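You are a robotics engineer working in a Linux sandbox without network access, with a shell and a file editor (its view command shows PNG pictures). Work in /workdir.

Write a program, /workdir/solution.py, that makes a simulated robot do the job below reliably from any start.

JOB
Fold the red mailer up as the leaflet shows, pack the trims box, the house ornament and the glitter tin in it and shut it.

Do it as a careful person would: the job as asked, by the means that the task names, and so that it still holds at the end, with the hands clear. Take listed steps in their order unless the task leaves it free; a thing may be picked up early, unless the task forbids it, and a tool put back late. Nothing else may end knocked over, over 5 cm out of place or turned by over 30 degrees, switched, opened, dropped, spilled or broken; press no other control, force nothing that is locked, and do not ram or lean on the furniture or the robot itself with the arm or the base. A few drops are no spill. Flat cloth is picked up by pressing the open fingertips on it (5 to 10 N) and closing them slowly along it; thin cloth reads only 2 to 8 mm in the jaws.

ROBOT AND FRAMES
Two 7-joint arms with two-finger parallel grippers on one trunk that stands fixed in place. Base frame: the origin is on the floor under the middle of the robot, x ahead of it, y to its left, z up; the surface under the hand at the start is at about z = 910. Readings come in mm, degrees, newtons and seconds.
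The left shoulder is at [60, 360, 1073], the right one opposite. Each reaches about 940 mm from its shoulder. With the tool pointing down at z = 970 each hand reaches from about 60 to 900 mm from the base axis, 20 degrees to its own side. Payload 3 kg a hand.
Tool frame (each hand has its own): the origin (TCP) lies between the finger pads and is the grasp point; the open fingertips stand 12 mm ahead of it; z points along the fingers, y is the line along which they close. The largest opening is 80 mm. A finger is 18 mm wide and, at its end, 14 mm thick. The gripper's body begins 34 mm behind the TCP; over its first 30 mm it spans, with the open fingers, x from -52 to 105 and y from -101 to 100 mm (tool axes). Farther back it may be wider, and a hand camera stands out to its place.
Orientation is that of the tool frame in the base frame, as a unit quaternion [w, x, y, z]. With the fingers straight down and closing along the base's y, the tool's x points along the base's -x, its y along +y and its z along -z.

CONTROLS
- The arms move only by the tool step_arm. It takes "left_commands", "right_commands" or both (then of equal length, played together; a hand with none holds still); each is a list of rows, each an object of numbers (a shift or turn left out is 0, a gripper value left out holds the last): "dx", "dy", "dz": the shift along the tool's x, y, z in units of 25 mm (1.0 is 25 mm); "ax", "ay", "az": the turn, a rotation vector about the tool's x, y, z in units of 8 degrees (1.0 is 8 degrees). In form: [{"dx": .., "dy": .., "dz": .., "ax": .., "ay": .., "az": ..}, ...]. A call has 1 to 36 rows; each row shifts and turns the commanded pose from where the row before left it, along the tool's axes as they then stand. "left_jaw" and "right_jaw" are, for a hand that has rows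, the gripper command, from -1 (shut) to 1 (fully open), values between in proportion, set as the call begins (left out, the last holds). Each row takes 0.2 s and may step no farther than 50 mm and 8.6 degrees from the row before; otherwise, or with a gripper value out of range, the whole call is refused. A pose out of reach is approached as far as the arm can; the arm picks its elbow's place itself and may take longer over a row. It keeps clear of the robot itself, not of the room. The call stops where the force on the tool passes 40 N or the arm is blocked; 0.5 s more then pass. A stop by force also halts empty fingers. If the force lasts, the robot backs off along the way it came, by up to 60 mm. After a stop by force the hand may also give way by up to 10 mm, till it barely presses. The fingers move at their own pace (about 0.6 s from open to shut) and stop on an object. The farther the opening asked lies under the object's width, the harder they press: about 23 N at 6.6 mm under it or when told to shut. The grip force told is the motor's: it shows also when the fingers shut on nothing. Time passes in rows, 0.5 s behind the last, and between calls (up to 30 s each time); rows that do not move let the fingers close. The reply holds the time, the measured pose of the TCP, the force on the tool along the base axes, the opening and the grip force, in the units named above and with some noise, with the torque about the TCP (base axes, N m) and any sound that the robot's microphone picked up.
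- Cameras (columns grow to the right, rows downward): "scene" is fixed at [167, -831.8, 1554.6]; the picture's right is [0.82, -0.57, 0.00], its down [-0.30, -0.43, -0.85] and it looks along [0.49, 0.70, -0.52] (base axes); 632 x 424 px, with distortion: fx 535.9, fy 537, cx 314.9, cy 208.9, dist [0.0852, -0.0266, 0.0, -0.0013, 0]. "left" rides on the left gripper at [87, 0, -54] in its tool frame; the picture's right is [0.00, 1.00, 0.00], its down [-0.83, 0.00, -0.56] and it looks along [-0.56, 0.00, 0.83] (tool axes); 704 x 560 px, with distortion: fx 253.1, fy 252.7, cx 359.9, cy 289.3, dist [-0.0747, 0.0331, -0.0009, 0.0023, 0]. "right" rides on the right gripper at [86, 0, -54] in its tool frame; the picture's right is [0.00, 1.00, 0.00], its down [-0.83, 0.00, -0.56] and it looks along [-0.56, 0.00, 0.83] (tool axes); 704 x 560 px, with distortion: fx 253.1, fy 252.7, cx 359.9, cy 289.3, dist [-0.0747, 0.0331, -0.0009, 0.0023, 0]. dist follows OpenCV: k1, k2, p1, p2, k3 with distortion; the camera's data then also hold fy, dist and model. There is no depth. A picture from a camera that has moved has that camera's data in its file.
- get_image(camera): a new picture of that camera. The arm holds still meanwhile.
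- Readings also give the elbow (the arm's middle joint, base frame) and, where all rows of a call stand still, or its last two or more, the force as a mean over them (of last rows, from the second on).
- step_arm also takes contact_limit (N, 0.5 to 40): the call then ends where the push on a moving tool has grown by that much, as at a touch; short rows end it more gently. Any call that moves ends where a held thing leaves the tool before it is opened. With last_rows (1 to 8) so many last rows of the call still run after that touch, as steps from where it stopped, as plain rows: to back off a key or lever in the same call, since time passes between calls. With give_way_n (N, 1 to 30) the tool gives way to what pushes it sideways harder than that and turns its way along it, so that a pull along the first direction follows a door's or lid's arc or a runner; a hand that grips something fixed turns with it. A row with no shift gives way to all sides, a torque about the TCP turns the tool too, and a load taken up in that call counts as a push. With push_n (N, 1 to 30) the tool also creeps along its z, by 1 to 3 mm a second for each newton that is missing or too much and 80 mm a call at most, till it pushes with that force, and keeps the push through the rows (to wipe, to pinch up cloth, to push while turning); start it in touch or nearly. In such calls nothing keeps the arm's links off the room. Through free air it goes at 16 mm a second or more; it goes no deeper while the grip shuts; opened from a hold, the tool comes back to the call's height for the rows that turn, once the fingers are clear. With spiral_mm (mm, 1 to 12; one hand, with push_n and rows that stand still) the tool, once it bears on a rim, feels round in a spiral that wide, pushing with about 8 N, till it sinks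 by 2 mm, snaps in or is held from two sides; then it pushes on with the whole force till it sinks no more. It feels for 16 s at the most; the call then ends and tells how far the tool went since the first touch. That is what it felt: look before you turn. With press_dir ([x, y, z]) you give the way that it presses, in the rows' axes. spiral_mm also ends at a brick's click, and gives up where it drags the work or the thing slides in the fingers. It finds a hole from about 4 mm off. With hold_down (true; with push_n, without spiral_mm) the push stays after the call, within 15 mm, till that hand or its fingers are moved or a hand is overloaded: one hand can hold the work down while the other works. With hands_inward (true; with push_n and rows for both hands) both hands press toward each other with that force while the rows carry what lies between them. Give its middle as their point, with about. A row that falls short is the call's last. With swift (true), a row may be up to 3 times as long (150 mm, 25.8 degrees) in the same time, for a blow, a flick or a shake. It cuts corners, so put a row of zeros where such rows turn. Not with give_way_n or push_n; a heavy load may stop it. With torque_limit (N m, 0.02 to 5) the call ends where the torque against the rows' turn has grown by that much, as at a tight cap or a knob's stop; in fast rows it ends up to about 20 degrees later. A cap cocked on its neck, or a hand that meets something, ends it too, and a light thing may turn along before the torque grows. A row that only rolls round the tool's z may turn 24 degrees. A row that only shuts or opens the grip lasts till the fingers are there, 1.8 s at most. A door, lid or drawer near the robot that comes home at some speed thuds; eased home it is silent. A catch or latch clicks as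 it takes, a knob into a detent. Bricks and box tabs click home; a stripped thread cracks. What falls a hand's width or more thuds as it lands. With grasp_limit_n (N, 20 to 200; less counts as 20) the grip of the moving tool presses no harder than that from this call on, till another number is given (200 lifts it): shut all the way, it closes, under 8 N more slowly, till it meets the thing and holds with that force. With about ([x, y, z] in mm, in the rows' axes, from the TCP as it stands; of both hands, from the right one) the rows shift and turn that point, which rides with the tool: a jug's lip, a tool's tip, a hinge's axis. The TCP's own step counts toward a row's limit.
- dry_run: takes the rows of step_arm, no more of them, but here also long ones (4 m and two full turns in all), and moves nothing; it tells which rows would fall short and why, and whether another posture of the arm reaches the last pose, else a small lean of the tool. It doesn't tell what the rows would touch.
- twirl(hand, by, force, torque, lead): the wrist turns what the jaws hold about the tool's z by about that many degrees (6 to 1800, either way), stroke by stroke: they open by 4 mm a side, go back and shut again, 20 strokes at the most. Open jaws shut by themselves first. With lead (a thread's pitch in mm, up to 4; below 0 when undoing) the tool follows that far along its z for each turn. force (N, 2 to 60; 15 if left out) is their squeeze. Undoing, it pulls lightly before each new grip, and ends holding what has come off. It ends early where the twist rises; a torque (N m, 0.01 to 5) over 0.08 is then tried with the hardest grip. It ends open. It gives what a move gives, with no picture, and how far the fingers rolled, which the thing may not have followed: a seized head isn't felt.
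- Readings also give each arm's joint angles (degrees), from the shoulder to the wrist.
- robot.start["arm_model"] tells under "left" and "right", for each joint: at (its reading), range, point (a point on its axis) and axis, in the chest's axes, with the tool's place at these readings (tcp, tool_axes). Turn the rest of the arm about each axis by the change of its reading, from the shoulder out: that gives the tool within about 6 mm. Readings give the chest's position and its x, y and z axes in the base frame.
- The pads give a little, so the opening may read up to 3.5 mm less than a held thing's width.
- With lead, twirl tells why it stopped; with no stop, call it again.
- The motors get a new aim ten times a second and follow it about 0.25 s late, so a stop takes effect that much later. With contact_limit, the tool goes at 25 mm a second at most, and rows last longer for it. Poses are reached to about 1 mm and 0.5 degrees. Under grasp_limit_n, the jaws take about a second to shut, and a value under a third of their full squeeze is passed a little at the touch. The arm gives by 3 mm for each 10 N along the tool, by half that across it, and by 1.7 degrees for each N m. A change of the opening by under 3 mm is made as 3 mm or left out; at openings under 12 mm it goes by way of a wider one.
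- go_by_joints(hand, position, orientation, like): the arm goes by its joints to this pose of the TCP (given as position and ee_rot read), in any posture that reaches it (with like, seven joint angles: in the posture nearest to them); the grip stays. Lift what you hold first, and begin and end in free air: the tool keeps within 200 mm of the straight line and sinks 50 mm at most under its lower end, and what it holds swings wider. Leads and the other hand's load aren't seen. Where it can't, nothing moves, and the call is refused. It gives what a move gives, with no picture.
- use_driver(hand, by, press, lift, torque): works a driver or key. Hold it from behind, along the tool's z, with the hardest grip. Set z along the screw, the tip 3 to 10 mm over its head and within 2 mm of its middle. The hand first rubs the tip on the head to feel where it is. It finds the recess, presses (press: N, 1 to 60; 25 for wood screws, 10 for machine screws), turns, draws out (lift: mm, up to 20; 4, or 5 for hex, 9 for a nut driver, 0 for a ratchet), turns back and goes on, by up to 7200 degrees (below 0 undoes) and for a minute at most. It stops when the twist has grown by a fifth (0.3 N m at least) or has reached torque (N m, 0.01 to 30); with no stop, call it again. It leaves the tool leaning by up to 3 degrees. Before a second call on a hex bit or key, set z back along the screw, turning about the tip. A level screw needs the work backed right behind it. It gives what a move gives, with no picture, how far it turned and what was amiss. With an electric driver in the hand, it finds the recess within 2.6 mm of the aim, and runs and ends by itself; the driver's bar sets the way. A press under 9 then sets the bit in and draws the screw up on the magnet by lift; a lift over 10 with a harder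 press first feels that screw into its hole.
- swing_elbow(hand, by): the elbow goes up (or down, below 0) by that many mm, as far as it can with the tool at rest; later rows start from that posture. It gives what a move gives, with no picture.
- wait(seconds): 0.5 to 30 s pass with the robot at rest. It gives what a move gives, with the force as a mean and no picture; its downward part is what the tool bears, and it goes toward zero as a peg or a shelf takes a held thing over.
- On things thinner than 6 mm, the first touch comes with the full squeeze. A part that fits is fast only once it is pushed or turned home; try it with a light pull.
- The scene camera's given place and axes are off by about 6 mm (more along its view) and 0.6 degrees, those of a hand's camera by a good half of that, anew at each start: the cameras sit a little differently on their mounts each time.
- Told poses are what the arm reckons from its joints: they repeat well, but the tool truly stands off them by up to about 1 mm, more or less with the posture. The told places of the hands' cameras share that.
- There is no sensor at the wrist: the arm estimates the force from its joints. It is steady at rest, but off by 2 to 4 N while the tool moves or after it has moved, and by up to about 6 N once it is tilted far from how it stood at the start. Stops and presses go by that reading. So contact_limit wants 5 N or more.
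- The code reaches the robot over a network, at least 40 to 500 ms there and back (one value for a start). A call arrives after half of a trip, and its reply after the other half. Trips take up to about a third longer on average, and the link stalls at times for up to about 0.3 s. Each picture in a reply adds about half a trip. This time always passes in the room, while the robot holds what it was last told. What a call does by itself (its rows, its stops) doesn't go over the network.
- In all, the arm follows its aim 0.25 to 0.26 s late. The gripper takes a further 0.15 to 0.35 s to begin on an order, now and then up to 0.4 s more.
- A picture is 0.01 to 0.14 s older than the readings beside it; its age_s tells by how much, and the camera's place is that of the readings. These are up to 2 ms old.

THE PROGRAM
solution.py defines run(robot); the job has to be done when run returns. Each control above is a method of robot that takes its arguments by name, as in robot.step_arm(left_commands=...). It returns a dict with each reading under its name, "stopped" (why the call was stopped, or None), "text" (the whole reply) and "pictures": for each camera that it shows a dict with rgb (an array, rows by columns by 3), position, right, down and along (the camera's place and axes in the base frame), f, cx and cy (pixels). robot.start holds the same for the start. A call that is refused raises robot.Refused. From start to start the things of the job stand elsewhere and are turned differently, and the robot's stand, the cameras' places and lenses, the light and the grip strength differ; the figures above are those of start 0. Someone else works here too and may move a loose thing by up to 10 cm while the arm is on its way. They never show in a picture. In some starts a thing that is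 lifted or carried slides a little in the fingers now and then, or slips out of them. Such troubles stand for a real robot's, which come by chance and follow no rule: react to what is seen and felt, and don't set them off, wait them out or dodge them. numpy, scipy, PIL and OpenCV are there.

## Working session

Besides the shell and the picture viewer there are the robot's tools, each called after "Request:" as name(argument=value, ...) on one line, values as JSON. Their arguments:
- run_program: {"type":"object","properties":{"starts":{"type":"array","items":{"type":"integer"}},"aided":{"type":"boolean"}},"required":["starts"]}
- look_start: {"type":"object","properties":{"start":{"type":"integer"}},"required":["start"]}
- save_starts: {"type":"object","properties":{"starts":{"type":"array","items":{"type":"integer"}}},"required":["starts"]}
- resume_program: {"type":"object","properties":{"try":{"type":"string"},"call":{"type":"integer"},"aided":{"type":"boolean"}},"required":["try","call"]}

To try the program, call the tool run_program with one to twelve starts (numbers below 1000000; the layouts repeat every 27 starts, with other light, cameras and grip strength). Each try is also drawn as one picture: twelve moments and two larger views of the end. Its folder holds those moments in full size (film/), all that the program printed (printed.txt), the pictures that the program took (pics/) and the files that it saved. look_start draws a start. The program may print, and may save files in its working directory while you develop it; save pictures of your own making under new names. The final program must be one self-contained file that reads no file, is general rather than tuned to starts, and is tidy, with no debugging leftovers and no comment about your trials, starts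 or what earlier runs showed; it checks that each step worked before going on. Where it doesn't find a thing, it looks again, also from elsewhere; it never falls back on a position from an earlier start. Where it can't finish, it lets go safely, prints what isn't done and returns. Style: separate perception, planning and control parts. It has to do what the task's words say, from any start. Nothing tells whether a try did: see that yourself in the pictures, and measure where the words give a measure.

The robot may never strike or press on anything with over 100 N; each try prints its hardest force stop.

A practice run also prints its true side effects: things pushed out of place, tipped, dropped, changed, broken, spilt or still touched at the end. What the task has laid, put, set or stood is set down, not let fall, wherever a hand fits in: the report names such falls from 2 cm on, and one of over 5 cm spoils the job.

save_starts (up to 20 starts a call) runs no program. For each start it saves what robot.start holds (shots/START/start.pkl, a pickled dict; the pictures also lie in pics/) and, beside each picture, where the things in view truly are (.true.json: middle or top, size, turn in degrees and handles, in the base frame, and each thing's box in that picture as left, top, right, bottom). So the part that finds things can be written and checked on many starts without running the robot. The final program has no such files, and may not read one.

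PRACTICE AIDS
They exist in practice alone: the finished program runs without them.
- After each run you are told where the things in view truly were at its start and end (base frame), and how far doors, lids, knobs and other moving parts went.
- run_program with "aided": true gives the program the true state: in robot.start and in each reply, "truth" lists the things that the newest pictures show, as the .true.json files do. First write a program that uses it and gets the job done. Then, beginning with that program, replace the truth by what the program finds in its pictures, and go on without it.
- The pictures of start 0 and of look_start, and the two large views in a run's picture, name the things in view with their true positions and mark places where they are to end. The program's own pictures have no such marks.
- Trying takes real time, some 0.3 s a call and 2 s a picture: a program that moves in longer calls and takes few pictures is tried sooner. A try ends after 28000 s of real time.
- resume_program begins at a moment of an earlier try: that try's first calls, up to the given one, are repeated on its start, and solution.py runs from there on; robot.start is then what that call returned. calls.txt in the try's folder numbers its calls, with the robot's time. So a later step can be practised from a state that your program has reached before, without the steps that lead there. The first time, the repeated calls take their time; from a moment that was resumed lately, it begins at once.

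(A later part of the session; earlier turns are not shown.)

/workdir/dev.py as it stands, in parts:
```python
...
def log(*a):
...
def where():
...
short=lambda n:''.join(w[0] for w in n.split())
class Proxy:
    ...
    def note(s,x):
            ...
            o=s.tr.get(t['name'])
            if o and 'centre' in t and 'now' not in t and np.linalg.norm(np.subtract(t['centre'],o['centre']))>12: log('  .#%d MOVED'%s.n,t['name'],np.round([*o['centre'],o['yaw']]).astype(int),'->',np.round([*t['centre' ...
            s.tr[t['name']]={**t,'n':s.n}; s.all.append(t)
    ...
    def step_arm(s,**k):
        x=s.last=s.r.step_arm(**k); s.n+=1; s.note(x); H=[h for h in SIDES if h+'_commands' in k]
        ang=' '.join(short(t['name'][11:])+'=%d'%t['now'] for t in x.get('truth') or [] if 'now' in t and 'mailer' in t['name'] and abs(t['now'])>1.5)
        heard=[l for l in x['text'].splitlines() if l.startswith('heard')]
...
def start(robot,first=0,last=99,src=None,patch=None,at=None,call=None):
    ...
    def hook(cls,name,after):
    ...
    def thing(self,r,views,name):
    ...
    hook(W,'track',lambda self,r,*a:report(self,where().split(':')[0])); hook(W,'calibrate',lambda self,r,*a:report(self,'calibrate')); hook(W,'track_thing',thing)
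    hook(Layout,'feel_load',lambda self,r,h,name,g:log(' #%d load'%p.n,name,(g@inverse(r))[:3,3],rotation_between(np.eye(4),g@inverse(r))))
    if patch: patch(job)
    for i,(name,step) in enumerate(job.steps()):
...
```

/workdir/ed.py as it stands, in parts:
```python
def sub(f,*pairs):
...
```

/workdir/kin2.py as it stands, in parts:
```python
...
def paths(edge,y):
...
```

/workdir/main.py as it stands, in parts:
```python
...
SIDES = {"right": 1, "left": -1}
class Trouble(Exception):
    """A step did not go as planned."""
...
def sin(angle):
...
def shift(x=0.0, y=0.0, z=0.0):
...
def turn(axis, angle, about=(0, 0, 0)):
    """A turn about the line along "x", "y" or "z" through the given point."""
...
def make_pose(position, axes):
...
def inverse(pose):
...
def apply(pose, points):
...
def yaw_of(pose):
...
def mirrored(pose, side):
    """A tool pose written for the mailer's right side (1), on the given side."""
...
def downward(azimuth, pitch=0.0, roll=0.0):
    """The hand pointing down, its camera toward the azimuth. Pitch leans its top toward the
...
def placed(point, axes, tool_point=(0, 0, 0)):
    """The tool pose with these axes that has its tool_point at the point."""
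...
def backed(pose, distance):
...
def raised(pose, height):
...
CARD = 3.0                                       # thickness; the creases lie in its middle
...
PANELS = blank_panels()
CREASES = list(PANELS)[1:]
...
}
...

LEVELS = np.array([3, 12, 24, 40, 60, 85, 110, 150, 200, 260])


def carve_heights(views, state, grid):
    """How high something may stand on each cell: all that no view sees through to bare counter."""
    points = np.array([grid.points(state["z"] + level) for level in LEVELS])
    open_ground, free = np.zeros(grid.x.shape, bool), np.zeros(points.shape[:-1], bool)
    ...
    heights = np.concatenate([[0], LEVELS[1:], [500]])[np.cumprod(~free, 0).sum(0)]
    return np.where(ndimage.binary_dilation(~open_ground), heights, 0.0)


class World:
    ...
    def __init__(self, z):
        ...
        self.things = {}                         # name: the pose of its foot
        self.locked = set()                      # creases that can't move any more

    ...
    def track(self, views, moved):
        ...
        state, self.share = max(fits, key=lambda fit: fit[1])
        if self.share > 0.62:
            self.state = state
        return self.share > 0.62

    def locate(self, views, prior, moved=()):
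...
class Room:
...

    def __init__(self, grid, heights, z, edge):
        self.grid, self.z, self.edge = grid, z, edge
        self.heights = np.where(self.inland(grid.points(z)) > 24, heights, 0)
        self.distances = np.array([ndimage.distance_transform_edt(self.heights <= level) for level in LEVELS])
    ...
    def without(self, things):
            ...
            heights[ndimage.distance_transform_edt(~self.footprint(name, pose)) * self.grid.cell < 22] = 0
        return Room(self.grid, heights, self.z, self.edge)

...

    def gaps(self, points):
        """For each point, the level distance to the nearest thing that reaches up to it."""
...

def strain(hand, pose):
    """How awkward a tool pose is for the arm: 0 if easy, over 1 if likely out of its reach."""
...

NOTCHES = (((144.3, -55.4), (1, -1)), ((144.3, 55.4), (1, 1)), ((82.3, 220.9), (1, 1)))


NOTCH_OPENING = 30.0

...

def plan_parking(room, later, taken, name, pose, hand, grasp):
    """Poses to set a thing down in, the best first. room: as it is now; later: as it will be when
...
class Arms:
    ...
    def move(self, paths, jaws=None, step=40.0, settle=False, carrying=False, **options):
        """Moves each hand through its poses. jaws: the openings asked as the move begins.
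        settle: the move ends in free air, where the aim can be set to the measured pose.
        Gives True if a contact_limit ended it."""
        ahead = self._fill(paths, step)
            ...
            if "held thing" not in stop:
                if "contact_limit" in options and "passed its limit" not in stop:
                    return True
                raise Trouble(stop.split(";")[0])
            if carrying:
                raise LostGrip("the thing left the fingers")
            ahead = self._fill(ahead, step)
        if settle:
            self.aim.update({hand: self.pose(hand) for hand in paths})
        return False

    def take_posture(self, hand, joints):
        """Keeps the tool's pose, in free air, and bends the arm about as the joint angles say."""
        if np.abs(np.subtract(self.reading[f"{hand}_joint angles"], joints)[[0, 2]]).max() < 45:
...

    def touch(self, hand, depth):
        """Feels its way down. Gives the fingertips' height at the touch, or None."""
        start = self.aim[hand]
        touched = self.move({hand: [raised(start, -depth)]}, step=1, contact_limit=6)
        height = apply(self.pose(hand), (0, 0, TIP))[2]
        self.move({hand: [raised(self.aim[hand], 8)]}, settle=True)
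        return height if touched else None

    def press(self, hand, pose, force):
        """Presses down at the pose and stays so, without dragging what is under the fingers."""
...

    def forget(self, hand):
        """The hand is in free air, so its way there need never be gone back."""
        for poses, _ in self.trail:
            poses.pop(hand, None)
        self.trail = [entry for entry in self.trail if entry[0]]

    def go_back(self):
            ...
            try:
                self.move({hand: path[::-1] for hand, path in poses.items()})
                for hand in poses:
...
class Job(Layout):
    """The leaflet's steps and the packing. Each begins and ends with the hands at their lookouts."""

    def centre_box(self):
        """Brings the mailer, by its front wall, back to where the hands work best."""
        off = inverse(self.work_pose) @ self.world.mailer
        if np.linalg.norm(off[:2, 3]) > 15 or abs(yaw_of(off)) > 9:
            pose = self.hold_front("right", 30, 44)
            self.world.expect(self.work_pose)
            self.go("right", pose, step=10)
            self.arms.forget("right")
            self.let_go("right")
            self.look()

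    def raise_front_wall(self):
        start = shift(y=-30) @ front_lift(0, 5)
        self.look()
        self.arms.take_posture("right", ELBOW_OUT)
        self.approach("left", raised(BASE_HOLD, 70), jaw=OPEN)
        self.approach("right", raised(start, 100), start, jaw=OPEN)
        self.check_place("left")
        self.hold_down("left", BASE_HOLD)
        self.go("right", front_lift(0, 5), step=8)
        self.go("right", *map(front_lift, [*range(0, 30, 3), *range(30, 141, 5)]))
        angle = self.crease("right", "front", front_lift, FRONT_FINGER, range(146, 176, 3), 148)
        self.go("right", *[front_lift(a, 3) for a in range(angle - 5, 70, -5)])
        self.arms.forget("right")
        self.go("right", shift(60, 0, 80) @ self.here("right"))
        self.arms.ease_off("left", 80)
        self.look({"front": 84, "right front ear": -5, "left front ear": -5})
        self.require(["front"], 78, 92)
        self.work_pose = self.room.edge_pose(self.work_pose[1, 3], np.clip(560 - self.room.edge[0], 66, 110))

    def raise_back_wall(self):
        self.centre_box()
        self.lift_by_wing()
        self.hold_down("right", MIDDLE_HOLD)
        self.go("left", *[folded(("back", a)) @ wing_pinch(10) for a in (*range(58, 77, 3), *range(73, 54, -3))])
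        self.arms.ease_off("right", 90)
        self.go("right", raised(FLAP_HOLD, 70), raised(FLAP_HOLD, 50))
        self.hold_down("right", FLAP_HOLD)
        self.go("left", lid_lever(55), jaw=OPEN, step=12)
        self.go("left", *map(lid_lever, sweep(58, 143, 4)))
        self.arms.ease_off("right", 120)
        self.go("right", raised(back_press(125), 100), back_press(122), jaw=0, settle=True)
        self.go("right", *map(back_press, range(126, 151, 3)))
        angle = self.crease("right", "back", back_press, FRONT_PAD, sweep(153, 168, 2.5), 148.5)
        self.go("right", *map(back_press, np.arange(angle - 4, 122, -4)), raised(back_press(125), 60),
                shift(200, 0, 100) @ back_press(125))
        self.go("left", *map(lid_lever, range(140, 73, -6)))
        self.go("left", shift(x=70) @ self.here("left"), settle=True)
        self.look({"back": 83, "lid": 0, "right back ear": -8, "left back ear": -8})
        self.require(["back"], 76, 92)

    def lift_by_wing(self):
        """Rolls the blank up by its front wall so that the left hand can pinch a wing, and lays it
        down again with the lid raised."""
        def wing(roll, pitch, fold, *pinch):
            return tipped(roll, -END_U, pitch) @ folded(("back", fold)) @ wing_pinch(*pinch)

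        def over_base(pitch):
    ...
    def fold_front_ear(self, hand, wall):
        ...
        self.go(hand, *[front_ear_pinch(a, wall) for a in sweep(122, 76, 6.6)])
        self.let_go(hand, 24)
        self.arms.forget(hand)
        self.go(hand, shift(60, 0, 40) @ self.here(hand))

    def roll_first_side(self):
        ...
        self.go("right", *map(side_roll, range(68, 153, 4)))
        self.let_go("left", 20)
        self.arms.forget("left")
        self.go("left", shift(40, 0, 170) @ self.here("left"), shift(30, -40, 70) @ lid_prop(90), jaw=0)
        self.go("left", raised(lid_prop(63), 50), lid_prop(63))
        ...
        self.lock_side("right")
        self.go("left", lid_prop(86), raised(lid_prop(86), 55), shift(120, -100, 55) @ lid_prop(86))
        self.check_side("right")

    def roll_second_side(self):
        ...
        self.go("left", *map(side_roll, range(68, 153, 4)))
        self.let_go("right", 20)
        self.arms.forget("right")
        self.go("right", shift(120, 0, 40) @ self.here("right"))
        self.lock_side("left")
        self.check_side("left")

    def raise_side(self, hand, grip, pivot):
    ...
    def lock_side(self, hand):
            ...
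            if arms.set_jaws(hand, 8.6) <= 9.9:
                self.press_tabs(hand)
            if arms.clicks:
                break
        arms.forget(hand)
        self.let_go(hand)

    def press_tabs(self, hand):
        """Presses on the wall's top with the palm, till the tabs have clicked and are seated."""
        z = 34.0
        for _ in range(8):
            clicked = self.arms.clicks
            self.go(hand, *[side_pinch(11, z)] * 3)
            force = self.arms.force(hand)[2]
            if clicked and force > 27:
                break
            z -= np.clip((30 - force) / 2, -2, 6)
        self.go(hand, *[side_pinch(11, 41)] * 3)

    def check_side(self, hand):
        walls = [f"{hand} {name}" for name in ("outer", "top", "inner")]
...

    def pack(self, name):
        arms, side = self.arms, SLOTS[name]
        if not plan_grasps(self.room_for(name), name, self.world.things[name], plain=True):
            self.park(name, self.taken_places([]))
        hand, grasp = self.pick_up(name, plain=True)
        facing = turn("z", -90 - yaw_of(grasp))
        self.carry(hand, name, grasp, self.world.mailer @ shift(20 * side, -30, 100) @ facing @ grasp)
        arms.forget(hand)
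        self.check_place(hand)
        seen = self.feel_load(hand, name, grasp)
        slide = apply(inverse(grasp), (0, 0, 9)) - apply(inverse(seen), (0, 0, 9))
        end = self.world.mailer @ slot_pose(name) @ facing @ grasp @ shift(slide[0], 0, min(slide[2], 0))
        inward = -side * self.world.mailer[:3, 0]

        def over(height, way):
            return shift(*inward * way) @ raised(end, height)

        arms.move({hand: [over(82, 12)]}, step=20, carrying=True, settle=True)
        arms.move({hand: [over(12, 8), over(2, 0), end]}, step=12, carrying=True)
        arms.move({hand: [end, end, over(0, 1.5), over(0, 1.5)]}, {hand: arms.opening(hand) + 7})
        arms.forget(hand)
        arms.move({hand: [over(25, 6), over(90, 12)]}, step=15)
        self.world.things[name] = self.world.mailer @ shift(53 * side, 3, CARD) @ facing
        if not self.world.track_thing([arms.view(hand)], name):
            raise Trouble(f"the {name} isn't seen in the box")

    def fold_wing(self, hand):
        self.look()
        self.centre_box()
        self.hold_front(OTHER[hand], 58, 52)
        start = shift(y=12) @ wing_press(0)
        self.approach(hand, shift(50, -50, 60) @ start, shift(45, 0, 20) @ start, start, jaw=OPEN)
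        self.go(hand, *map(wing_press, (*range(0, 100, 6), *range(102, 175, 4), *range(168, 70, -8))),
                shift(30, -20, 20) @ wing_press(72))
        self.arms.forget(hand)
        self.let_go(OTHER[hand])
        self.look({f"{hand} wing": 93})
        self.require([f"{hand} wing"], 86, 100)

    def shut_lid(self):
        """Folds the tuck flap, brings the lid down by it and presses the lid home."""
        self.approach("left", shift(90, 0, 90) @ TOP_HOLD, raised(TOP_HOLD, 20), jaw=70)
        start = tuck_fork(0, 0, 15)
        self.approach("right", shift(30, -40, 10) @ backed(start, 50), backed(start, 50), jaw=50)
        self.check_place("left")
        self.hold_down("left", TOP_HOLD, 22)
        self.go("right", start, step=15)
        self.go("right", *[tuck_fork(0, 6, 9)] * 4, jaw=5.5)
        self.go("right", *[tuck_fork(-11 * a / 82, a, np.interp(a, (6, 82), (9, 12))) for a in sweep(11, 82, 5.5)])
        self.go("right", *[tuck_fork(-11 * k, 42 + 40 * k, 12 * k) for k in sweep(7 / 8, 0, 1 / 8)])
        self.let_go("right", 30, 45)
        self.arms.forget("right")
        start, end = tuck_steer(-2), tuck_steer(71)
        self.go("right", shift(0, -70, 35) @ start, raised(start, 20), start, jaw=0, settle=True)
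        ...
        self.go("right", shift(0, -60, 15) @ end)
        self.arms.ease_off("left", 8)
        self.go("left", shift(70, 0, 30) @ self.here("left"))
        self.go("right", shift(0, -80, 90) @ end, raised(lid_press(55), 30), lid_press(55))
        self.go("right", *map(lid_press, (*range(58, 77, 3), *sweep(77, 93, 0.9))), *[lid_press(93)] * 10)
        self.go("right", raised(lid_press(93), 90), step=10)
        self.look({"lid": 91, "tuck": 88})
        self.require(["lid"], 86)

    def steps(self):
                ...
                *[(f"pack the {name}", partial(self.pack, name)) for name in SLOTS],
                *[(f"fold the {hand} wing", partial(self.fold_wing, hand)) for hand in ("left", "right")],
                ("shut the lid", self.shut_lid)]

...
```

View /workdir/view/a.png

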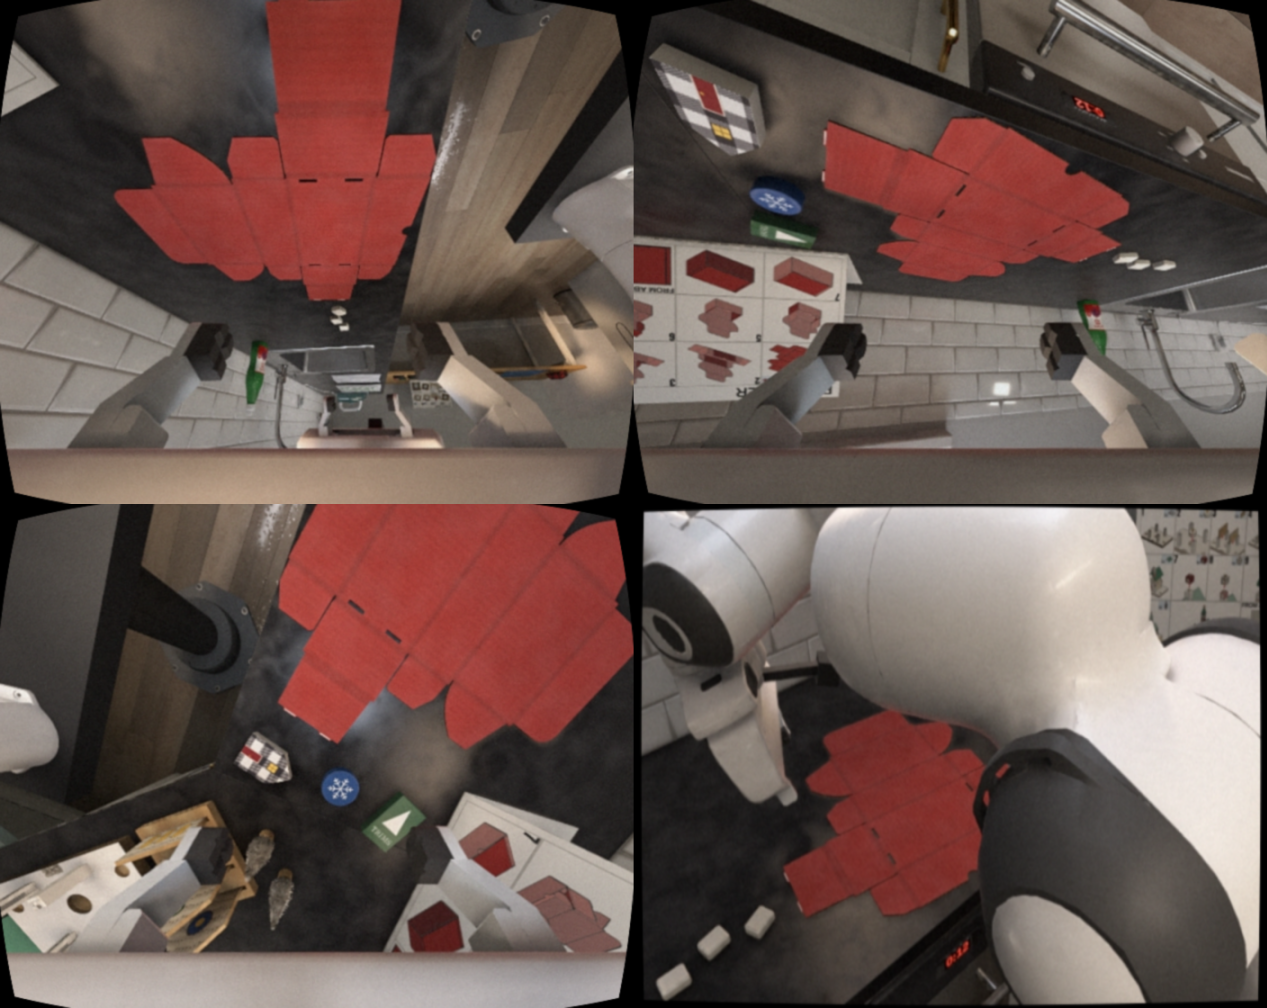

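```bash
cd /workdir; cp -r src src_bak1; cat > src/p6_job.py <<'E'


# =================================================================================================
# The job
# =================================================================================================

OTHER = {"right": "left", "left": "right"}
SURVEY = ((0, 70, -100, 20, 240), (-40, 80, -160, 32, 230), (-40, 170, 115, -20, 250))
SEARCH = (("right", 600, -150), ("right", 720, -50), ("right", 520, -280), ("left", 620, 250))


class Worker:
    """Looks and moves relative to the mailer. A left hand's poses are the right one's, mirrored."""

    def __init__(self, robot):
        self.arms, self.world = Arms(robot), World(910.0)
        self.room = self.work_pose = None
        self.setbacks = 0                        # how often the present step has gone wrong

    def at(self, hand, pose):
        return self.world.mailer @ mirrored(pose, SIDES[hand])

    def go(self, hand, *poses, jaw=None, **options):
        self.arms.move({hand: [self.at(hand, pose) for pose in poses]},
                       None if jaw is None else {hand: jaw}, **options)

    def go_both(self, **paths):
        self.arms.move({hand: [self.at(hand, pose) for pose in poses] for hand, poses in paths.items()})

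    def here(self, hand, measured=False):
        pose = self.arms.pose(hand) if measured else self.arms.aim[hand]
        return mirrored(inverse(self.world.mailer) @ pose, SIDES[hand])

    def approach(self, hand, *poses, jaw):
        """From free air to the first pose, which the hand turns for in the lobby, and on."""
        self.go(hand, make_pose(LOBBY, poses[0]), jaw=jaw)
        self.arms.forget(hand)
        self.go(hand, *poses, settle=True)

    def retire(self, hand, lookout=LOOKOUTS[0]):
        """From free air to the lookout."""
        here = self.here(hand)
        if np.abs(here - lookout).max() > 12:
            far = np.linalg.norm(here[:3, 3] - LOOKOUTS[0][:3, 3]) > 70
            self.go(hand, *[make_pose(LOBBY, here)] * int(far), lookout, lookout)
        self.arms.forget(hand)
        self.arms.take_posture(hand, ELBOW_UP)

    def look(self, moved=None):
        """Brings the hands to their lookouts and measures the mailer."""
        for lookout, cameras in zip(LOOKOUTS, (SIDES, (*SIDES, "scene"))):
            for hand in SIDES:
                self.retire(hand, lookout)
            if self.world.track([self.arms.view(camera) for camera in cameras], moved or {}):
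                return
        raise Trouble("the mailer isn't seen as it should be")

    def check_place(self, *hands):
        """Makes sure, just before a touch, that the mailer is still where it was measured."""
        world = self.world
        state, share = world.locate([self.arms.view(hand) for hand in hands], world.state)
        if share > 0.55 and np.linalg.norm(mailer_pose(state)[:3, 3] - world.mailer[:3, 3]) > 6:
            raise Trouble("the mailer has moved")
        if share < 0.45 and not self.setbacks:
            raise Trouble("the mailer isn't seen where it was")

    def shut_on_card(self, hand):
        if not 1.5 < self.arms.set_jaws(hand, 0) < 4.6:
            raise Trouble(f"the {hand} hand missed the card")

    def hold_front(self, hand, u, height=34.0, pitch=0.0):
        """Pinches the front wall. Gives the hand's pose."""
        pose = front_pinch(u, self.world.state["front"], height, pitch)
        self.approach(hand, raised(pose, 70), jaw=36)
        self.check_place(hand)
        self.go(hand, pose, step=15, settle=True)
        self.shut_on_card(hand)
        return pose

    def let_go(self, hand, opening=30.0, distance=60.0):
        self.arms.set_jaws(hand, opening, rows=3)
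        self.go(hand, backed(self.here(hand), distance))
        self.arms.forget(hand)

    def hold_down(self, hand, pose, force=25.0):
        self.arms.press(hand, self.at(hand, pose), force)

    def crease(self, hand, wall, pose_at, tool_point, angles, goal):
        """Presses a wall on through the angles till it is at the goal or resists. Gives the last."""
        for angle in angles:
            self.go(hand, pose_at(angle), pose_at(angle))
            if fold_reached(self.here(hand, True), tool_point, wall) > goal or self.arms.force(hand)[2] > 20:
                break
        return angle

    def require(self, names, least, most=180):
        for name in names:
            if not least <= self.world.state[name] <= most:
                raise Trouble(f"the {name} stands at {self.world.state[name]:.0f} degrees")


class Layout(Worker):
    """Surveys the counter, moves the things about and lays the blank out at the counter's edge."""

    def overlook(self, station):
        """Both hands look at the flat blank from one of the survey's stations."""
        ahead, aside, azimuth, pitch, distance = station
        x, y, z = np.clip(apply(self.world.mailer, BLANK_MIDDLE), (520, 0, 0), (640, 180, 2000))
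        poses = {hand: placed((x + ahead, y - side * aside, z), downward(side * azimuth, pitch), (0, 0, distance))
                 for hand, side in SIDES.items()}
        self.travel(**poses)
        return [self.arms.view(hand) for hand in SIDES]

    def travel(self, **poses):
        """Up, over and down."""
        aim = self.arms.aim
        self.arms.move({hand: [raised(aim[hand], 0.7 * max(pose[2, 3] - aim[hand][2, 3], 0)), pose, pose, pose]
                        for hand, pose in poses.items()}, settle=True)
        for hand in poses:
            self.arms.forget(hand)

    def stand_by(self, hand):
        self.travel(**{hand: placed((430, 60 - 330 * SIDES[hand], self.world.state["z"] + 280), downward(180))})

    def survey(self):
        world = self.world
        first = [self.arms.view(*pair) for pair in self.arms.robot.start["pictures"].items()]
        world.state, _ = search_blank(first, world.state)
        views = [view for station in SURVEY for view in self.overlook(station)] + [self.arms.view("scene")]
        world.state, _ = search_blank(views, world.state)
        if not world.calibrate(views):
            raise Trouble("the flat blank wasn't found")
        edge = find_counter_edge(views + first, world.state)
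        if edge is None:
            raise Trouble("the counter's edge wasn't found")
        for name in world.find_things(views, THINGS):
            views += self.seek(name)
        self.room = Room(carve_heights(views + first, world.state), world.state["z"], edge).without(world.things)
        self.work_pose = choose_work_pose(self.room)

    def seek(self, name):
        """Looks for a thing from above, where it was last and here and there. Gives the views."""
        views, stations = [], list(SEARCH)
        if name in self.world.things:
            x, y = self.world.things[name][:2, 3]
            stations.insert(0, ("right" if y < 150 else "left", min(x - 30, 700), y))
        for hand, x, y in stations:
            self.stand_by(OTHER[hand])
            self.travel(**{hand: placed((x, y, self.world.state["z"] + 290), downward(180, 10))})
            views.append(self.arms.view(hand))
            if not self.world.find_things(views[-1:], [name]):
                return views
        raise Trouble(f"the {name} wasn't found")

    def look_round(self, name):
        """Looks straight down beside a thing, to see more exactly how much room there is."""
        x, y, z = self.world.things[name][:3, 3]
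        hand, views = "right" if y < 150 else "left", []
        self.stand_by(OTHER[hand])
        for ahead, aside in ((-50, -50), (0, 50)):
            self.travel(**{hand: placed((min(x + ahead, 790), y + aside, z + 260), downward(-20 * SIDES[hand], -35))})
            views.append(self.arms.view(hand))
        self.room = self.room.lowered(carve_heights(views, self.world.state))

    def look_at_blank(self):
        views = self.overlook(SURVEY[0])
        state, share = self.world.locate(views, self.world.state)
        if share < 0.7:
            views += self.overlook(SURVEY[1])
            state, share = self.world.locate(views, search_blank(views, state)[0])
        if share < 0.6:
            raise Trouble("the flat blank wasn't found")
        self.world.expect(mailer_pose(state))

    def room_for(self, name, state=None):
        """The room with the mailer and all other things in it."""
        others = {other: pose for other, pose in self.world.things.items() if other != name}
        return self.room.holding(others, state or self.world.state)

    def route(self, name, hand, end, points):
        detours = [apply(self.world.mailer, np.multiply(LOBBY, (side, 1, 1))) for side in (1, -1)]
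        return plan_route(self.room_for(name), hand, self.arms.aim[hand], end, points, detours)

    def choose_grasp(self, name, plain):
        """The hand, its grasp in the thing's frame and its way there; None if none has room."""
        pose = self.world.things[name]
        for hand, grasp in plan_grasps(self.room_for(name), name, pose, plain)[:12]:
            self.stand_by(OTHER[hand])
            route = self.route(name, hand, way_down(pose @ grasp)[0], hand_points(GRASP_OPENING))
            if self.arms.reaches({hand: route + way_down(pose @ grasp)}):
                return hand, grasp, route
        return None

    def come_over(self, hand, name, route, opening):
        """Takes the route to above a thing. Tells whether that is still where it was."""
        before = self.world.things[name]
        self.arms.move({hand: [*route, route[-1]]}, {hand: opening}, settle=True)
        self.arms.forget(hand)
        if not self.world.track_thing([self.arms.view(hand)], name):
            self.seek(name)
            return False
        return displacement(name, before, self.world.things[name]) < 10

    def pick_up(self, name, plain):
        """Takes a thing, with a plain grasp or with any; makes room for that first if need be.
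        Gives the hand and its pose in the thing's frame."""
        arms, looked = self.arms, False
        for _ in range(8):
            choice = self.choose_grasp(name, plain)
            if choice:
                hand, grasp, route = choice
                if self.come_over(hand, name, route, GRASP_OPENING) and self.grip(hand, name, grasp):
                    return hand, grasp
            elif not looked:
                self.look_round(name)
                looked = True
            elif plain and self.choose_grasp(name, False):
                self.park(name, self.room.reserving([], self.work_pose))
            else:
                self.push_free(name)
        raise Trouble(f"the {name} could not be taken")

    def grip(self, hand, name, grasp):
        """From above a thing down to it and, with it, up a little. Tells whether it was caught."""
        arms, (above, near, pose) = self.arms, way_down(self.world.things[name] @ grasp)
        arms.move({hand: [near]}, step=20, settle=True)
        arms.move({hand: [pose]}, step=8)
        if 44 < arms.set_jaws(hand, 0, rows=5) < 64:
            arms.move({hand: [raised(pose, 10), near]}, step=15, carrying=True)
            return True
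        arms.set_jaws(hand, GRASP_OPENING)
        arms.move({hand: [near, above]}, step=20)
        arms.forget(hand)
        return False

    def push_free(self, name):
        """Pushes a thing that is hemmed in to where it can be taken."""
        arms = self.arms
        for hand, start, end, way in plan_pushes(self.room_for(name), name, self.world.things[name])[:10]:
            self.stand_by(OTHER[hand])
            route = self.route(name, hand, way_down(start)[0], hand_points(0))
            if arms.reaches({hand: [*route, start, end]}):
                break
        else:
            raise OutOfReach(f"there is no room to take the {name}")
        arms.move({hand: route}, {hand: 0}, settle=True)
        arms.move({hand: way_down(start)[1:]}, step=10)
        arms.move({hand: [end]}, step=6)
        arms.move({hand: way_down(shift(*-way * 5 / np.linalg.norm(way)) @ end)[::-1]}, step=15, settle=True)
        self.world.things[name] = shift(*way) @ self.world.things[name]
        self.seek(name)

    def carry(self, hand, name, grasp, end):
        load = apply(inverse(grasp), thing_points(name) - (0, 0, 8))
        route = self.route(name, hand, end, np.vstack([hand_points(50), load]))
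        self.arms.move({hand: [*route, end]}, step=25, carrying=True, settle=True)

    def park(self, name, taken):
        """Sets a thing down where it is out of the way and easy to take."""
        hand, grasp = self.pick_up(name, plain=False)
        arms, things = self.arms, self.world.things
        later = self.room_for(name, open_box(self.work_pose))
        spots = plan_parking(self.room_for(name), later, taken, name, things[name], hand, grasp)
        spot = next((spot for spot in spots[:10] if arms.reaches({hand: way_down(spot @ grasp)})), things[name])
        above, near, pose = way_down(spot @ grasp)
        self.carry(hand, name, grasp, near)
        arms.move({hand: [raised(pose, 0.7)] * 2}, step=8, carrying=True)
        arms.set_jaws(hand, GRASP_OPENING)
        arms.forget(hand)
        things[name] = spot
        self.come_over(hand, name, [near, above], GRASP_OPENING)

    def lay_out(self):
        """Clears the way and slides the blank till its front wall stands out over the edge."""
        seen = False
        for _ in range(16):
            off = inverse(self.work_pose) @ self.world.mailer
            arrived = abs(off[0, 3]) < 12 and -10 < off[1, 3] < 3 and abs(yaw_of(off)) < 2
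            path = [self.world.mailer] if arrived else plan_slide(self.room, self.world.mailer, self.work_pose)
            taken = self.room.reserving(path, self.work_pose)
            gaps = {name: taken.clearance([pose], thing_points(name))[0] for name, pose in self.world.things.items()}
            if min(gaps.values()) < 4:
                self.park(min(gaps, key=gaps.get), taken)
                seen = False
            elif not seen:
                self.look_at_blank()
                seen = True
            elif arrived:
                return
            else:
                self.slide(path)
                seen = False
        raise Trouble("the blank didn't get to the counter's edge")

    def slide(self, path):
        """Slides the blank along as much of the path as the hands can with one hold."""
        arms = self.arms

        def cage(poses, gap, height=0.0):
            return {hand: [raised(pose @ notch_pose(*notch, gap), height) for pose in poses]
                    for hand, notch in notches.items()}

        for count, notches in plan_strokes(self.room.holding(self.world.things), path)[:8]:
            above, stroke = cage(path[:1], 5, 60), cage([*path[:count:3], path[count - 1]], 0)
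            if arms.reaches({hand: above[hand] + stroke[hand] for hand in SIDES}):
                break
        else:
            raise OutOfReach("the blank can't be slid from where it lies")
        arms.move(cage(path[:1] * 3, 5, 60), dict.fromkeys(SIDES, NOTCH_OPENING), settle=True)
        arms.forget(*SIDES)
        self.check_place(*SIDES)
        try:
            arms.move(cage(path[:1], 5, 5), step=15, settle=True)
            arms.move(cage(path[:1], 5, -0.4), step=2)
            arms.move(cage(path[:1], 0.8, -0.4), step=3)
            arms.move(cage(path[:count], 0.8, -0.4), step=9)
            self.world.expect(path[count - 1])
            arms.move(cage([path[count - 1]], 2, 6), step=3)
        finally:
            arms.move({hand: [raised(arms.aim[hand], 55)] for hand in SIDES}, step=20)
            arms.forget(*SIDES)
E
python - <<'E'
import ed
ed.sub('p6_job.py',("        arms, looked = self.arms, False\n","        looked = False\n"))
ed.sub('p5_control.py',('''    def forget(self, hand):
        """The hand is in free air, so its way there need never be gone back."""
        for poses, _ in self.trail:
            poses.pop(hand, None)
''','''    def forget(self, *hands):
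        """The hands are in free air, so their ways there need never be gone back."""
        for (poses, _), hand in itertools.product(self.trail, hands):
            poses.pop(hand, None)
'''),
('''            if carrying:
                raise LostGrip("the thing left the fingers")
''','''            if carrying:
                self.forget(*paths)
                raise LostGrip("the thing left the fingers")
'''),
('''    def touch(self, hand, depth):
        """Feels its way down. Gives the fingertips' height at the touch, or None."""
        start = self.aim[hand]
        touched = self.move({hand: [raised(start, -depth)]}, step=1, contact_limit=6)
        height = apply(self.pose(hand), (0, 0, TIP))[2]
        self.move({hand: [raised(self.aim[hand], 8)]}, settle=True)
        return height if touched else None

''',''),
('''                if "contact_limit" in options and "passed its limit" not in stop:
                    return True
''',''),("        return False\n\n    def take_posture","\n    def take_posture"),
('''set to the measured pose.
        Gives True if a contact_limit ended it."""''','''set to the measured pose.
        carrying: it is a trouble if what the fingers hold leaves them."""'''),
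("self.move({hand: path[::-1] for hand, path in poses.items()})","self.move({hand: path[::-1] for hand, path in poses.items()}, step=20)"))
ed.sub('p3_things.py',('''def carve_heights(views, state, grid):
    """How high something may stand on each cell: all that no view sees through to bare counter."""
''','''def carve_heights(views, state):
    """How high something may stand on each cell of the MAP: all that no view sees through to bare
    counter."""
    grid = Grid((302, 1200), (-698, 700), 2 * MAP.cell)
'''),("    return np.where(ndimage.binary_dilation(~open_ground), heights, 0.0)","    return np.where(ndimage.binary_dilation(~open_ground), heights, 0.0).repeat(2, 0).repeat(2, 1)"),
("LEVELS = np.array(","MAP = Grid((300, 1204), (-700, 700), 4.0)\nLEVELS = np.array("))
s=open('src/p4_room.py').read()
s=s.replace("def __init__(self, grid, heights, z, edge):\n        self.grid, self.z, self.edge = grid, z, edge","def __init__(self, heights, z, edge):\n        self.z, self.edge = z, edge").replace("self.inland(grid.points(z))","self.inland(MAP.points(z))").replace("Room(self.grid, ","Room(").replace("self.grid","MAP")
s=s.replace('''    def gaps(self, points):''','''    def lowered(self, heights):
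        """The room with nothing higher than in another map."""
        return Room(np.minimum(self.heights, heights), self.z, self.edge)

    def reserving(self, slide, work_pose):
        """An empty room in which all that the blank's slide and the folding need stands high."""
        outlines = [outline for pose in slide for outline in blank_outlines(pose)]
        outlines += [apply(work_pose, corners((-u, u), (v0, v1), (0,)))[[0, 1, 3, 2]]
                     for u, v0, v1, z in WORK_SPACE if z < 30]
        return Room(ndimage.binary_dilation(MAP.cover(outlines), iterations=3) * 500, self.z, self.edge)

    def gaps(self, points):''')
s=s.replace('''def strain(hand, pose):''','''def open_box(pose):
    """The state of the mailer at the pose when it is ready to be packed."""
    folds = {name: 90.0 * (name not in ("lid", "tuck") and "wing" not in name) for name in CREASES}
    return {**folds, "x": pose[0, 3], "y": pose[1, 3], "z": pose[2, 3], "yaw": yaw_of(pose)}


def strain(hand, pose):''')
s=s.replace('''def plan_parking(''','''def plan_pushes(room, name, pose):
    """Pushes with the shut fingers after which the thing can be taken, the best first:
    (hand, its first pose, its last pose, the thing's shift)."""
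    hand, points, foot = "right" if pose[1, 3] < 150 else "left", hand_points(0), thing_points(name)
    tips = points[points[:, 2] > -8]
    ways = []
    for heading, distance in itertools.product(range(0, 360, 90), (35, 55, 80, 110)):
        ahead = turn("z", heading)[:3, 0]
        way = pose[:3, :3] @ ahead * distance
        passed = [shift(*way * share) @ pose for share in sweep(0.3, 1, 0.1)]
        if room.clearance(passed, foot).min() < 8 or room.inland(passed[-1][:3, 3]) < 70:
            continue
        if not plan_grasps(room, name, passed[-1], False):
            continue
        for azimuth, lean, lean_to in itertools.product(range(0, 360, 90), (0, 15, 30), range(0, 360, 90)):
            axes = turn("z", lean_to) @ turn("y", lean) @ downward(azimuth - lean_to)
            fingers = apply(axes, tips - (0, 0, TIP))
            behind = (foot @ ahead).min() - (fingers @ ahead).max()
            touch = pose @ placed(ahead * behind + (0, 0, 4 - fingers[:, 2].min()), axes, (0, 0, TIP))
            start, end = shift(*-way * 6 / distance) @ touch, shift(*way) @ touch
            cost = sum(awkwardness(room, hand, each, points) for each in (start, end))
            ways.append((cost + distance / 150 + lean / 100 + abs(sin(azimuth - heading)) / 3, hand, start, end, way))
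    return [way[1:] for way in sorted(ways, key=lambda way: way[0]) if way[0] < 7]


def plan_parking(''')
s=s.replace('''(1, 1)))


NOTCH_OPENING''','''(1, 1)))
NOTCH_OPENING''')
open('src/p4_room.py','w').write(s)
E
cat > src/p8_run.py <<'E'

    def attempt(self, name, step):
        """Does a step. After a trouble the hands go back to free air and the step begins anew, with
        a new look. Tells whether it got done."""
        for self.setbacks in range(self.TRIES):
            try:
                step()
                return True
            except Trouble as trouble:
                print(f"Trying to {name}: {trouble}.")
                self.arms.go_back()
        return False


def run(robot):
    job = Job(robot)
    steps = job.steps()
    for index, (name, step) in enumerate(steps):
        if not job.attempt(name, step):
            print("Not done:", "; ".join(name for name, _ in steps[index:]))
            return
    print("The mailer is folded, packed and shut.")
E
python - <<'E'
import ed
ed.sub('p7_fold.py',
('''lookouts."""

    def centre_box(self):
        """Brings the mailer, by its front wall, back to where the hands work best."""
        off = inverse(self.work_pose) @ self.world.mailer
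        if np.linalg.norm(off[:2, 3]) > 15 or abs(yaw_of(off)) > 9:
            pose = self.hold_front("right", 30, 44)
            self.world.expect(self.work_pose)
            self.go("right", pose, step=10)
            self.arms.forget("right")
            self.let_go("right")
            self.look()

    def raise_front_wall(self):
        start = shift(y=-30) @ front_lift(0, 5)
        self.look()
        self.arms.take_posture''','''lookouts."""

    TRIES = 5

    def begin(self):
        """Looks again after a setback, and brings the mailer back to where the hands work best."""
        if self.setbacks:
            self.look()
        off = inverse(self.work_pose) @ self.world.mailer
        if np.linalg.norm(off[:2, 3]) > 15 or abs(yaw_of(off)) > 9:
            hand = "right" if self.world.state["y"] < 130 else "left"
            pose = self.hold_front(hand, 30, 44)
            self.arms.move({hand: [self.work_pose @ mirrored(pose, SIDES[hand])]}, step=10)
            self.world.expect(self.work_pose)
            self.let_go(hand)
            self.look()

    def raise_front_wall(self):
        self.look()
        if self.world.state["front"] < 20 and self.setbacks:
            self.lay_out()
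            self.look()
        if self.world.state["front"] < 78:
            self.lift_front_wall(0 if self.world.state["front"] < 60 else 40)
        self.require(["front"], 78, 95)
        self.work_pose = self.room.edge_pose(self.work_pose[1, 3], np.clip(560 - self.room.edge[0], 66, 110))

    def lift_front_wall(self, first):
        """Lifts the wall, from that angle on, and creases it well past upright."""
        start = shift(y=-30) @ front_lift(first, 5)
        self.arms.take_posture'''),
('''        self.go("right", front_lift(0, 5), step=8)
        self.go("right", *map(front_lift, [*range(0, 30, 3), *range(30, 141, 5)]))
''','''        self.go("right", front_lift(first, 5), step=8)
        self.go("right", *[front_lift(a) for a in (*range(0, 30, 3), *range(30, 141, 5)) if a >= first])
'''),
('''"left front ear": -5})
        self.require(["front"], 78, 92)
        self.work_pose = self.room.edge_pose(self.work_pose[1, 3], np.clip(560 - self.room.edge[0], 66, 110))

    def raise_back_wall(self):
        self.centre_box()
        self.lift_by_wing()
        self.hold_down("right", MIDDLE_HOLD)
        self.go("left", *[folded(("back", a)) @ wing_pinch(10) for a in (*range(58, 77, 3), *range(73, 54, -3))])
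        self.arms.ease_off("right", 90)
        self.go("right", raised(FLAP_HOLD, 70), raised(FLAP_HOLD, 50))
        self.hold_down("right", FLAP_HOLD)
        self.go("left", lid_lever(55), jaw=OPEN, step=12)
        self.go("left", *map(lid_lever, sweep(58, 143, 4)))
''','''"left front ear": -5})

    def raise_back_wall(self):
        self.begin()
        if self.world.state["back"] < 76:
            self.crease_back_wall(self.world.state["back"])
        self.require(["back"], 76, 95)

    def crease_back_wall(self, angle):
        """Raises the wall from that angle, by the lid, and creases it well past upright."""
        if angle < 40:
            self.lift_by_wing(max(angle, 0))
            self.hold_down("right", MIDDLE_HOLD)
            self.go("left", *[folded(("back", a)) @ wing_pinch(10) for a in (*range(58, 77, 3), *range(73, 54, -3))])
            self.arms.ease_off("right", 90)
            self.go("right", raised(FLAP_HOLD, 70), raised(FLAP_HOLD, 50))
            self.arms.forget("right")
            angle = 55
        else:
            self.approach("right", raised(FLAP_HOLD, 70), jaw=60)
            self.approach("left", shift(x=70) @ lid_lever(angle - 6), lid_lever(angle - 6), jaw=OPEN)
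        self.hold_down("right", FLAP_HOLD)
        self.go("left", lid_lever(angle), jaw=OPEN, step=12)
        self.go("left", *map(lid_lever, sweep(angle + 3, 143, 4)))
'''),
('''shift(200, 0, 100) @ back_press(125))
''','''shift(200, 0, 100) @ back_press(125))
        self.arms.forget("right")
'''),
('''"left back ear": -8})
        self.require(["back"], 76, 92)

    def lift_by_wing(self):
        """Rolls the blank up by its front wall so that the left hand can pinch a wing, and lays it
        down again with the lid raised."""
        def wing(roll, pitch, fold, *pinch):
            return tipped(roll, -END_U, pitch) @ folded(("back", fold)) @ wing_pinch(*pinch)
''','''"left back ear": -8})

    def lift_by_wing(self, back):
        """Rolls the blank up by its front wall so that the left hand can pinch a wing, and lays it
        down again with the lid raised. back: the back wall's angle so far."""
        def wing(roll, pitch, fold, *pinch):
            return tipped(roll, -END_U, pitch) @ folded(("back", max(fold, back))) @ wing_pinch(*pinch)
'''),
('''        self.centre_box()
        self.hold_front(OTHER[hand], 72, 53.5, 24)
        self.fold_back_ear(hand, self.world.state["back"])
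        self.fold_front_ear(hand, self.world.state["front"])
        self.let_go(OTHER[hand])
        ears = [f"{hand} back ear", f"{hand} front ear"]
        self.look({**dict.fromkeys(ears, 71), "back": self.world.state["back"] - 2})
        self.require(ears, 58, 100)
''','''        self.begin()
        state, ears = self.world.state, {f"{hand} back ear": self.fold_back_ear, f"{hand} front ear": self.fold_front_ear}
        open_ears = [ear for ear in ears if state[ear] < 58]
        if open_ears:
            self.hold_front(OTHER[hand], 72, 53.5, 24)
            for ear in open_ears:
                ears[ear](hand, state[PANELS[ear][0]])
            self.let_go(OTHER[hand])
            self.look({**dict.fromkeys(open_ears, 70), "back": state["back"] - 2})
        self.require(ears, 58, 100)
'''),
('''        self.let_go(hand, 24)
        self.arms.forget(hand)
''','''        self.let_go(hand, 24)
'''),
('''        self.let_go("left", 20)
        self.arms.forget("left")
''','''        self.let_go("left", 20)
'''),
('''        self.let_go("right", 20)
        self.arms.forget("right")
''','''        self.let_go("right", 20)
'''),
('''        self.let_go("right", 30, 45)
        self.arms.forget("right")
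''','''        self.let_go("right", 30, 45)
'''),
('''                self.press_tabs(hand)
            if arms.clicks:
                break
        arms.forget(hand)
        self.let_go(hand)

    def press_tabs(self, hand):
        """Presses on the wall's top with the palm, till the tabs have clicked and are seated."""
        z = 34.0
        for _ in range(8):
            clicked = self.arms.clicks
            self.go(hand, *[side_pinch(11, z)] * 3)
            force = self.arms.force(hand)[2]
            if clicked and force > 27:
                break
            z -= np.clip((30 - force) / 2, -2, 6)
        self.go(hand, *[side_pinch(11, 41)] * 3)
''','''                self.press_wall(hand, 31, lambda: arms.clicks)
            if arms.clicks:
                break
        else:
            raise Trouble(f"the {hand} wall's tabs didn't click home")
        arms.forget(hand)
        self.go(hand, *[side_pinch(11, 42)] * 2, jaw=16)
        self.press_wall(hand, 30, lambda: arms.force(hand)[2] > 24)
        self.let_go(hand)
        walls = [f"{hand} {name}" for name in ("outer", "top", "inner", "front ear", "back ear")]
        self.world.state.update(dict.fromkeys(walls, 89.5), front=88, back=89)
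        self.world.locked.update(walls)

    def press_wall(self, hand, force, enough):
        """Presses on the side wall's top with the palm, with up to that force, till it is enough."""
        z = 34.0
        for _ in range(7):
            self.go(hand, *[side_pinch(11, z)] * 3)
            if enough():
                break
            z -= np.clip((force - self.arms.force(hand)[2]) / 2, -2, 6)
        self.go(hand, *[side_pinch(11, 41)] * 3)
'''),
('''        self.go("left", lid_prop(86), raised(lid_prop(86), 55), shift(120, -100, 55) @ lid_prop(86))
        self.check_side("right")
''','''        self.go("left", lid_prop(86), raised(lid_prop(86), 55), shift(120, -100, 55) @ lid_prop(86))
        self.look()
'''),('''        self.check_side("left")
''','''        self.look()
'''),
('''        self.centre_box()
        grip = self.hold_front("left", 45)
''','''        self.begin()
        if "right inner" in self.world.locked:
            return
        grip = self.hold_front("left", 45)
'''),
('''        self.centre_box()
        grip = self.hold_front("right", 58)
''','''        self.begin()
        if "left inner" in self.world.locked:
            return
        grip = self.hold_front("right", 58)
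'''))
s=open('src/p7_fold.py').read()
a=s.index("    def check_side("); b=s.index("    def shut_lid(")
s=s[:a]+'''    def pack(self, name):
        arms, world, side = self.arms, self.world, SLOTS[name]
        if self.setbacks:
            self.seek(name)
        self.begin()
        if self.is_packed(name):
            return
        hand, grasp = self.pick_up(name, plain=True)
        facing = turn("z", -90 - yaw_of(grasp))
        end = world.mailer @ slot_pose(name) @ facing @ grasp
        inward = -side * world.mailer[:3, 0]

        def over(height, way):
            return shift(*inward * way) @ raised(end, height)

        self.carry(hand, name, grasp, over(84, 12))
        self.check_place(*SIDES)
        arms.move({hand: [over(12, 8), over(2, 0), end]}, step=12, carrying=True)
        arms.move({hand: [end, end, over(0, 1.5), over(0, 1.5)]}, {hand: arms.opening(hand) + 7})
        world.things[name] = world.mailer @ shift(53 * side, 3, CARD) @ facing
        arms.forget(hand)
        arms.move({hand: [over(25, 6), over(90, 12), over(90, 12)]}, step=15)
        arms.forget(hand)
        if not world.track_thing([arms.view(hand)], name) or not self.is_packed(name):
            raise Trouble(f"the {name} isn't seen in the box")
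        world.packed[name] = inverse(world.mailer) @ world.things[name]
        self.look()

    def is_packed(self, name):
        u, v, _ = apply(inverse(self.world.mailer), self.world.things[name][:3, 3])
        return abs(u) < OUTER_U - 20 and abs(v) < BACK_V - 15

    def fold_wings(self):
        self.begin()
        for hand in ("left", "right"):
            if self.world.state[f"{hand} wing"] < 86:
                self.fold_wing(hand)
        self.require(["left wing", "right wing"], 86, 105)

    def fold_wing(self, hand):
        self.hold_front(OTHER[hand], 42, 52)
        start = shift(y=12) @ wing_press(0)
        self.approach(hand, shift(50, -50, 60) @ start, shift(45, 0, 20) @ start, start, jaw=OPEN)
        self.go(hand, *map(wing_press, (*range(0, 100, 6), *range(102, 175, 4), *range(168, 70, -8))),
                shift(30, -20, 20) @ wing_press(72))
        self.arms.forget(hand)
        self.let_go(OTHER[hand])
        self.look({f"{hand} wing": 91})

'''+s[b:]
s=s.replace('''    def shut_lid(self):
        """Folds the tuck flap, brings the lid down by it and presses the lid home."""
''','''    def shut_lid(self):
        if self.setbacks:
            self.fold_wings()
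        if self.world.state["lid"] < 86:
            self.lower_lid()
        self.require(["lid"], 86)

    def lower_lid(self):
        """Folds the tuck flap, brings the lid down by it and presses the lid home."""
''').replace('''        self.look({"lid": 91, "tuck": 88})
        self.require(["lid"], 86)
''','''        self.look({"lid": 91, "tuck": 88})
''').replace('''                *[(f"fold the {hand} wing", partial(self.fold_wing, hand)) for hand in ("left", "right")],
''','''                ("fold the lid's wings", self.fold_wings),
''')
s=s.replace('''        self.arms.ease_off("left", 8)
        self.go("left", shift(70, 0, 30) @ self.here("left"))
''','''        self.arms.ease_off("left", 8)
        self.go("left", shift(70, 0, 30) @ self.here("left"))
        self.arms.forget("left")
''')
open('src/p7_fold.py','w').write(s)
ed.sub('p3_world.py',("        self.locked = set() ","        self.packed = {}                         # name: that pose in the mailer's frame\n        self.locked = set() "),
('''        if self.share > 0.62:
            self.state = state
''','''        if self.share > 0.62:
            self.state = state
            self.things.update({name: self.mailer @ pose for name, pose in self.packed.items()})
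'''))
ed.sub('/workdir/dev.py',('''    hook(Layout,'feel_load',lambda self,r,h,name,g:log(' #%d load'%p.n,name,(g@inverse(r))[:3,3],rotation_between(np.eye(4),g@inverse(r))))
''','''    hook(World,'locate',lambda self,r,*a:'check_place' in where() and log(' #%d check'%p.n,where(),'%.2f'%r[1],np.array([r[0][k]-self.state[k] for k in('x','y','yaw')])))
    gb=Arms.go_back
    def go_back(self): log('== TROUBLE #%d'%p.n,sys.exc_info()[1]); gb(self)
    Arms.go_back=go_back
'''),("if o and 'centre' in t and 'now' not in t and","if o and t['name'] in (*THINGS,'red mailer') and"),
("""ang=' '.join(short(t['name'][11:])+'=%d'%t['now'] for t in x.get('truth') or [] if 'now' in t and 'mailer' in t['name'] and abs(t['now'])>1.5)""",
"""ang=' '.join(short(t['name'][11:])+'=%d'%t['now'] for t in x.get('truth') or [] if 'now' in t and 'mailer' in t['name'] and abs(t['now'])>1.5 and abs(t['now']-89.5)>2)
        for t in x.get('truth') or []:
            for h in H:
                if t['name'] in THINGS and 40<x[h+'_gripper_width']<56:
                    P=make_pose(x[h+'_position'],Rotation.from_quat(np.roll(x[h+'_ee_rot'],-1)).as_matrix()); q=apply(inverse(P),t['centre'])
                    if np.linalg.norm(q)<50: ang+=' HELD%s tilt %d'%(q,t.get('tilt',0))"""))
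E
bash build.sh; python -m pyflakes main.py 2>/dev/null | head; grep -n "centre_box\|check_side\|feel_load" main.py; python - <<'E'
import pickle,time; from main import *
print(MAP.x.shape, Grid((302, 1200), (-698, 700), 8).x.shape)
E
cat > solution.py <<'E'
import sys; sys.path.insert(0,'/workdir')
import dev
def run(robot): dev.start(robot)
E
```

```text
(226, 350) (113, 175)
```

```bash
cd /workdir; python - <<'E'
import pickle,time; from main import *
np.set_printoptions(precision=0,suppress=True,linewidth=200)
d=pickle.load(open('runs/091_start10/job8.pkl','rb')); j=Job.__new__(Job); d.pop('n'); j.__dict__.update(d)
name='trims box'; P=j.world.things[name]; print(j.room.heights.shape)
for clean in (0,1):
    if clean: h=j.room.heights.copy(); h[(MAP.x<846)&(MAP.x>790)&(MAP.y>-250)&(MAP.y<0)]=0; j.room=Room(h,j.room.z,j.room.edge)
    room=j.room_for(name); t=time.time(); W=plan_pushes(room,name,P); print(len(plan_grasps(room,name,P,False)),len(W),time.time()-t)
    for h,s,e,w in W[:4]: print(h,s[:3,3],e[:3,3],w,s[:3,2]*100,yaw_of(s))
E
```

```text
(226, 350)
0 3 0.9566140174865723
right [789. -92. 928.] [ 761. -173.  928.] [-26. -76.   0.] [ 24.  -8. -97.] 160.9171975212631
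right [789. -92. 928.] [ 776. -131.  928.] [-11. -33.   0.] [ 24.  -8. -97.] 160.9171975212631
right [789. -92. 928.] [ 769. -150.  928.] [-18. -52.   0.] [ 24.  -8. -97.] 160.9171975212631
1 4 0.9300792217254639
right [789. -92. 928.] [ 776. -131.  928.] [-11. -33.   0.] [ 24.  -8. -97.] 160.9171975212631
right [789. -92. 928.] [ 769. -150.  928.] [-18. -52.   0.] [ 24.  -8. -97.] 160.9171975212631
right [789. -92. 928.] [ 761. -173.  928.] [-26. -76.   0.] [ 24.  -8. -97.] 160.9171975212631
right [791. -96. 931.] [ 778. -134.  931.] [-11. -33.   0.] [ 16.  47. -87.] 160.9171975212631
```

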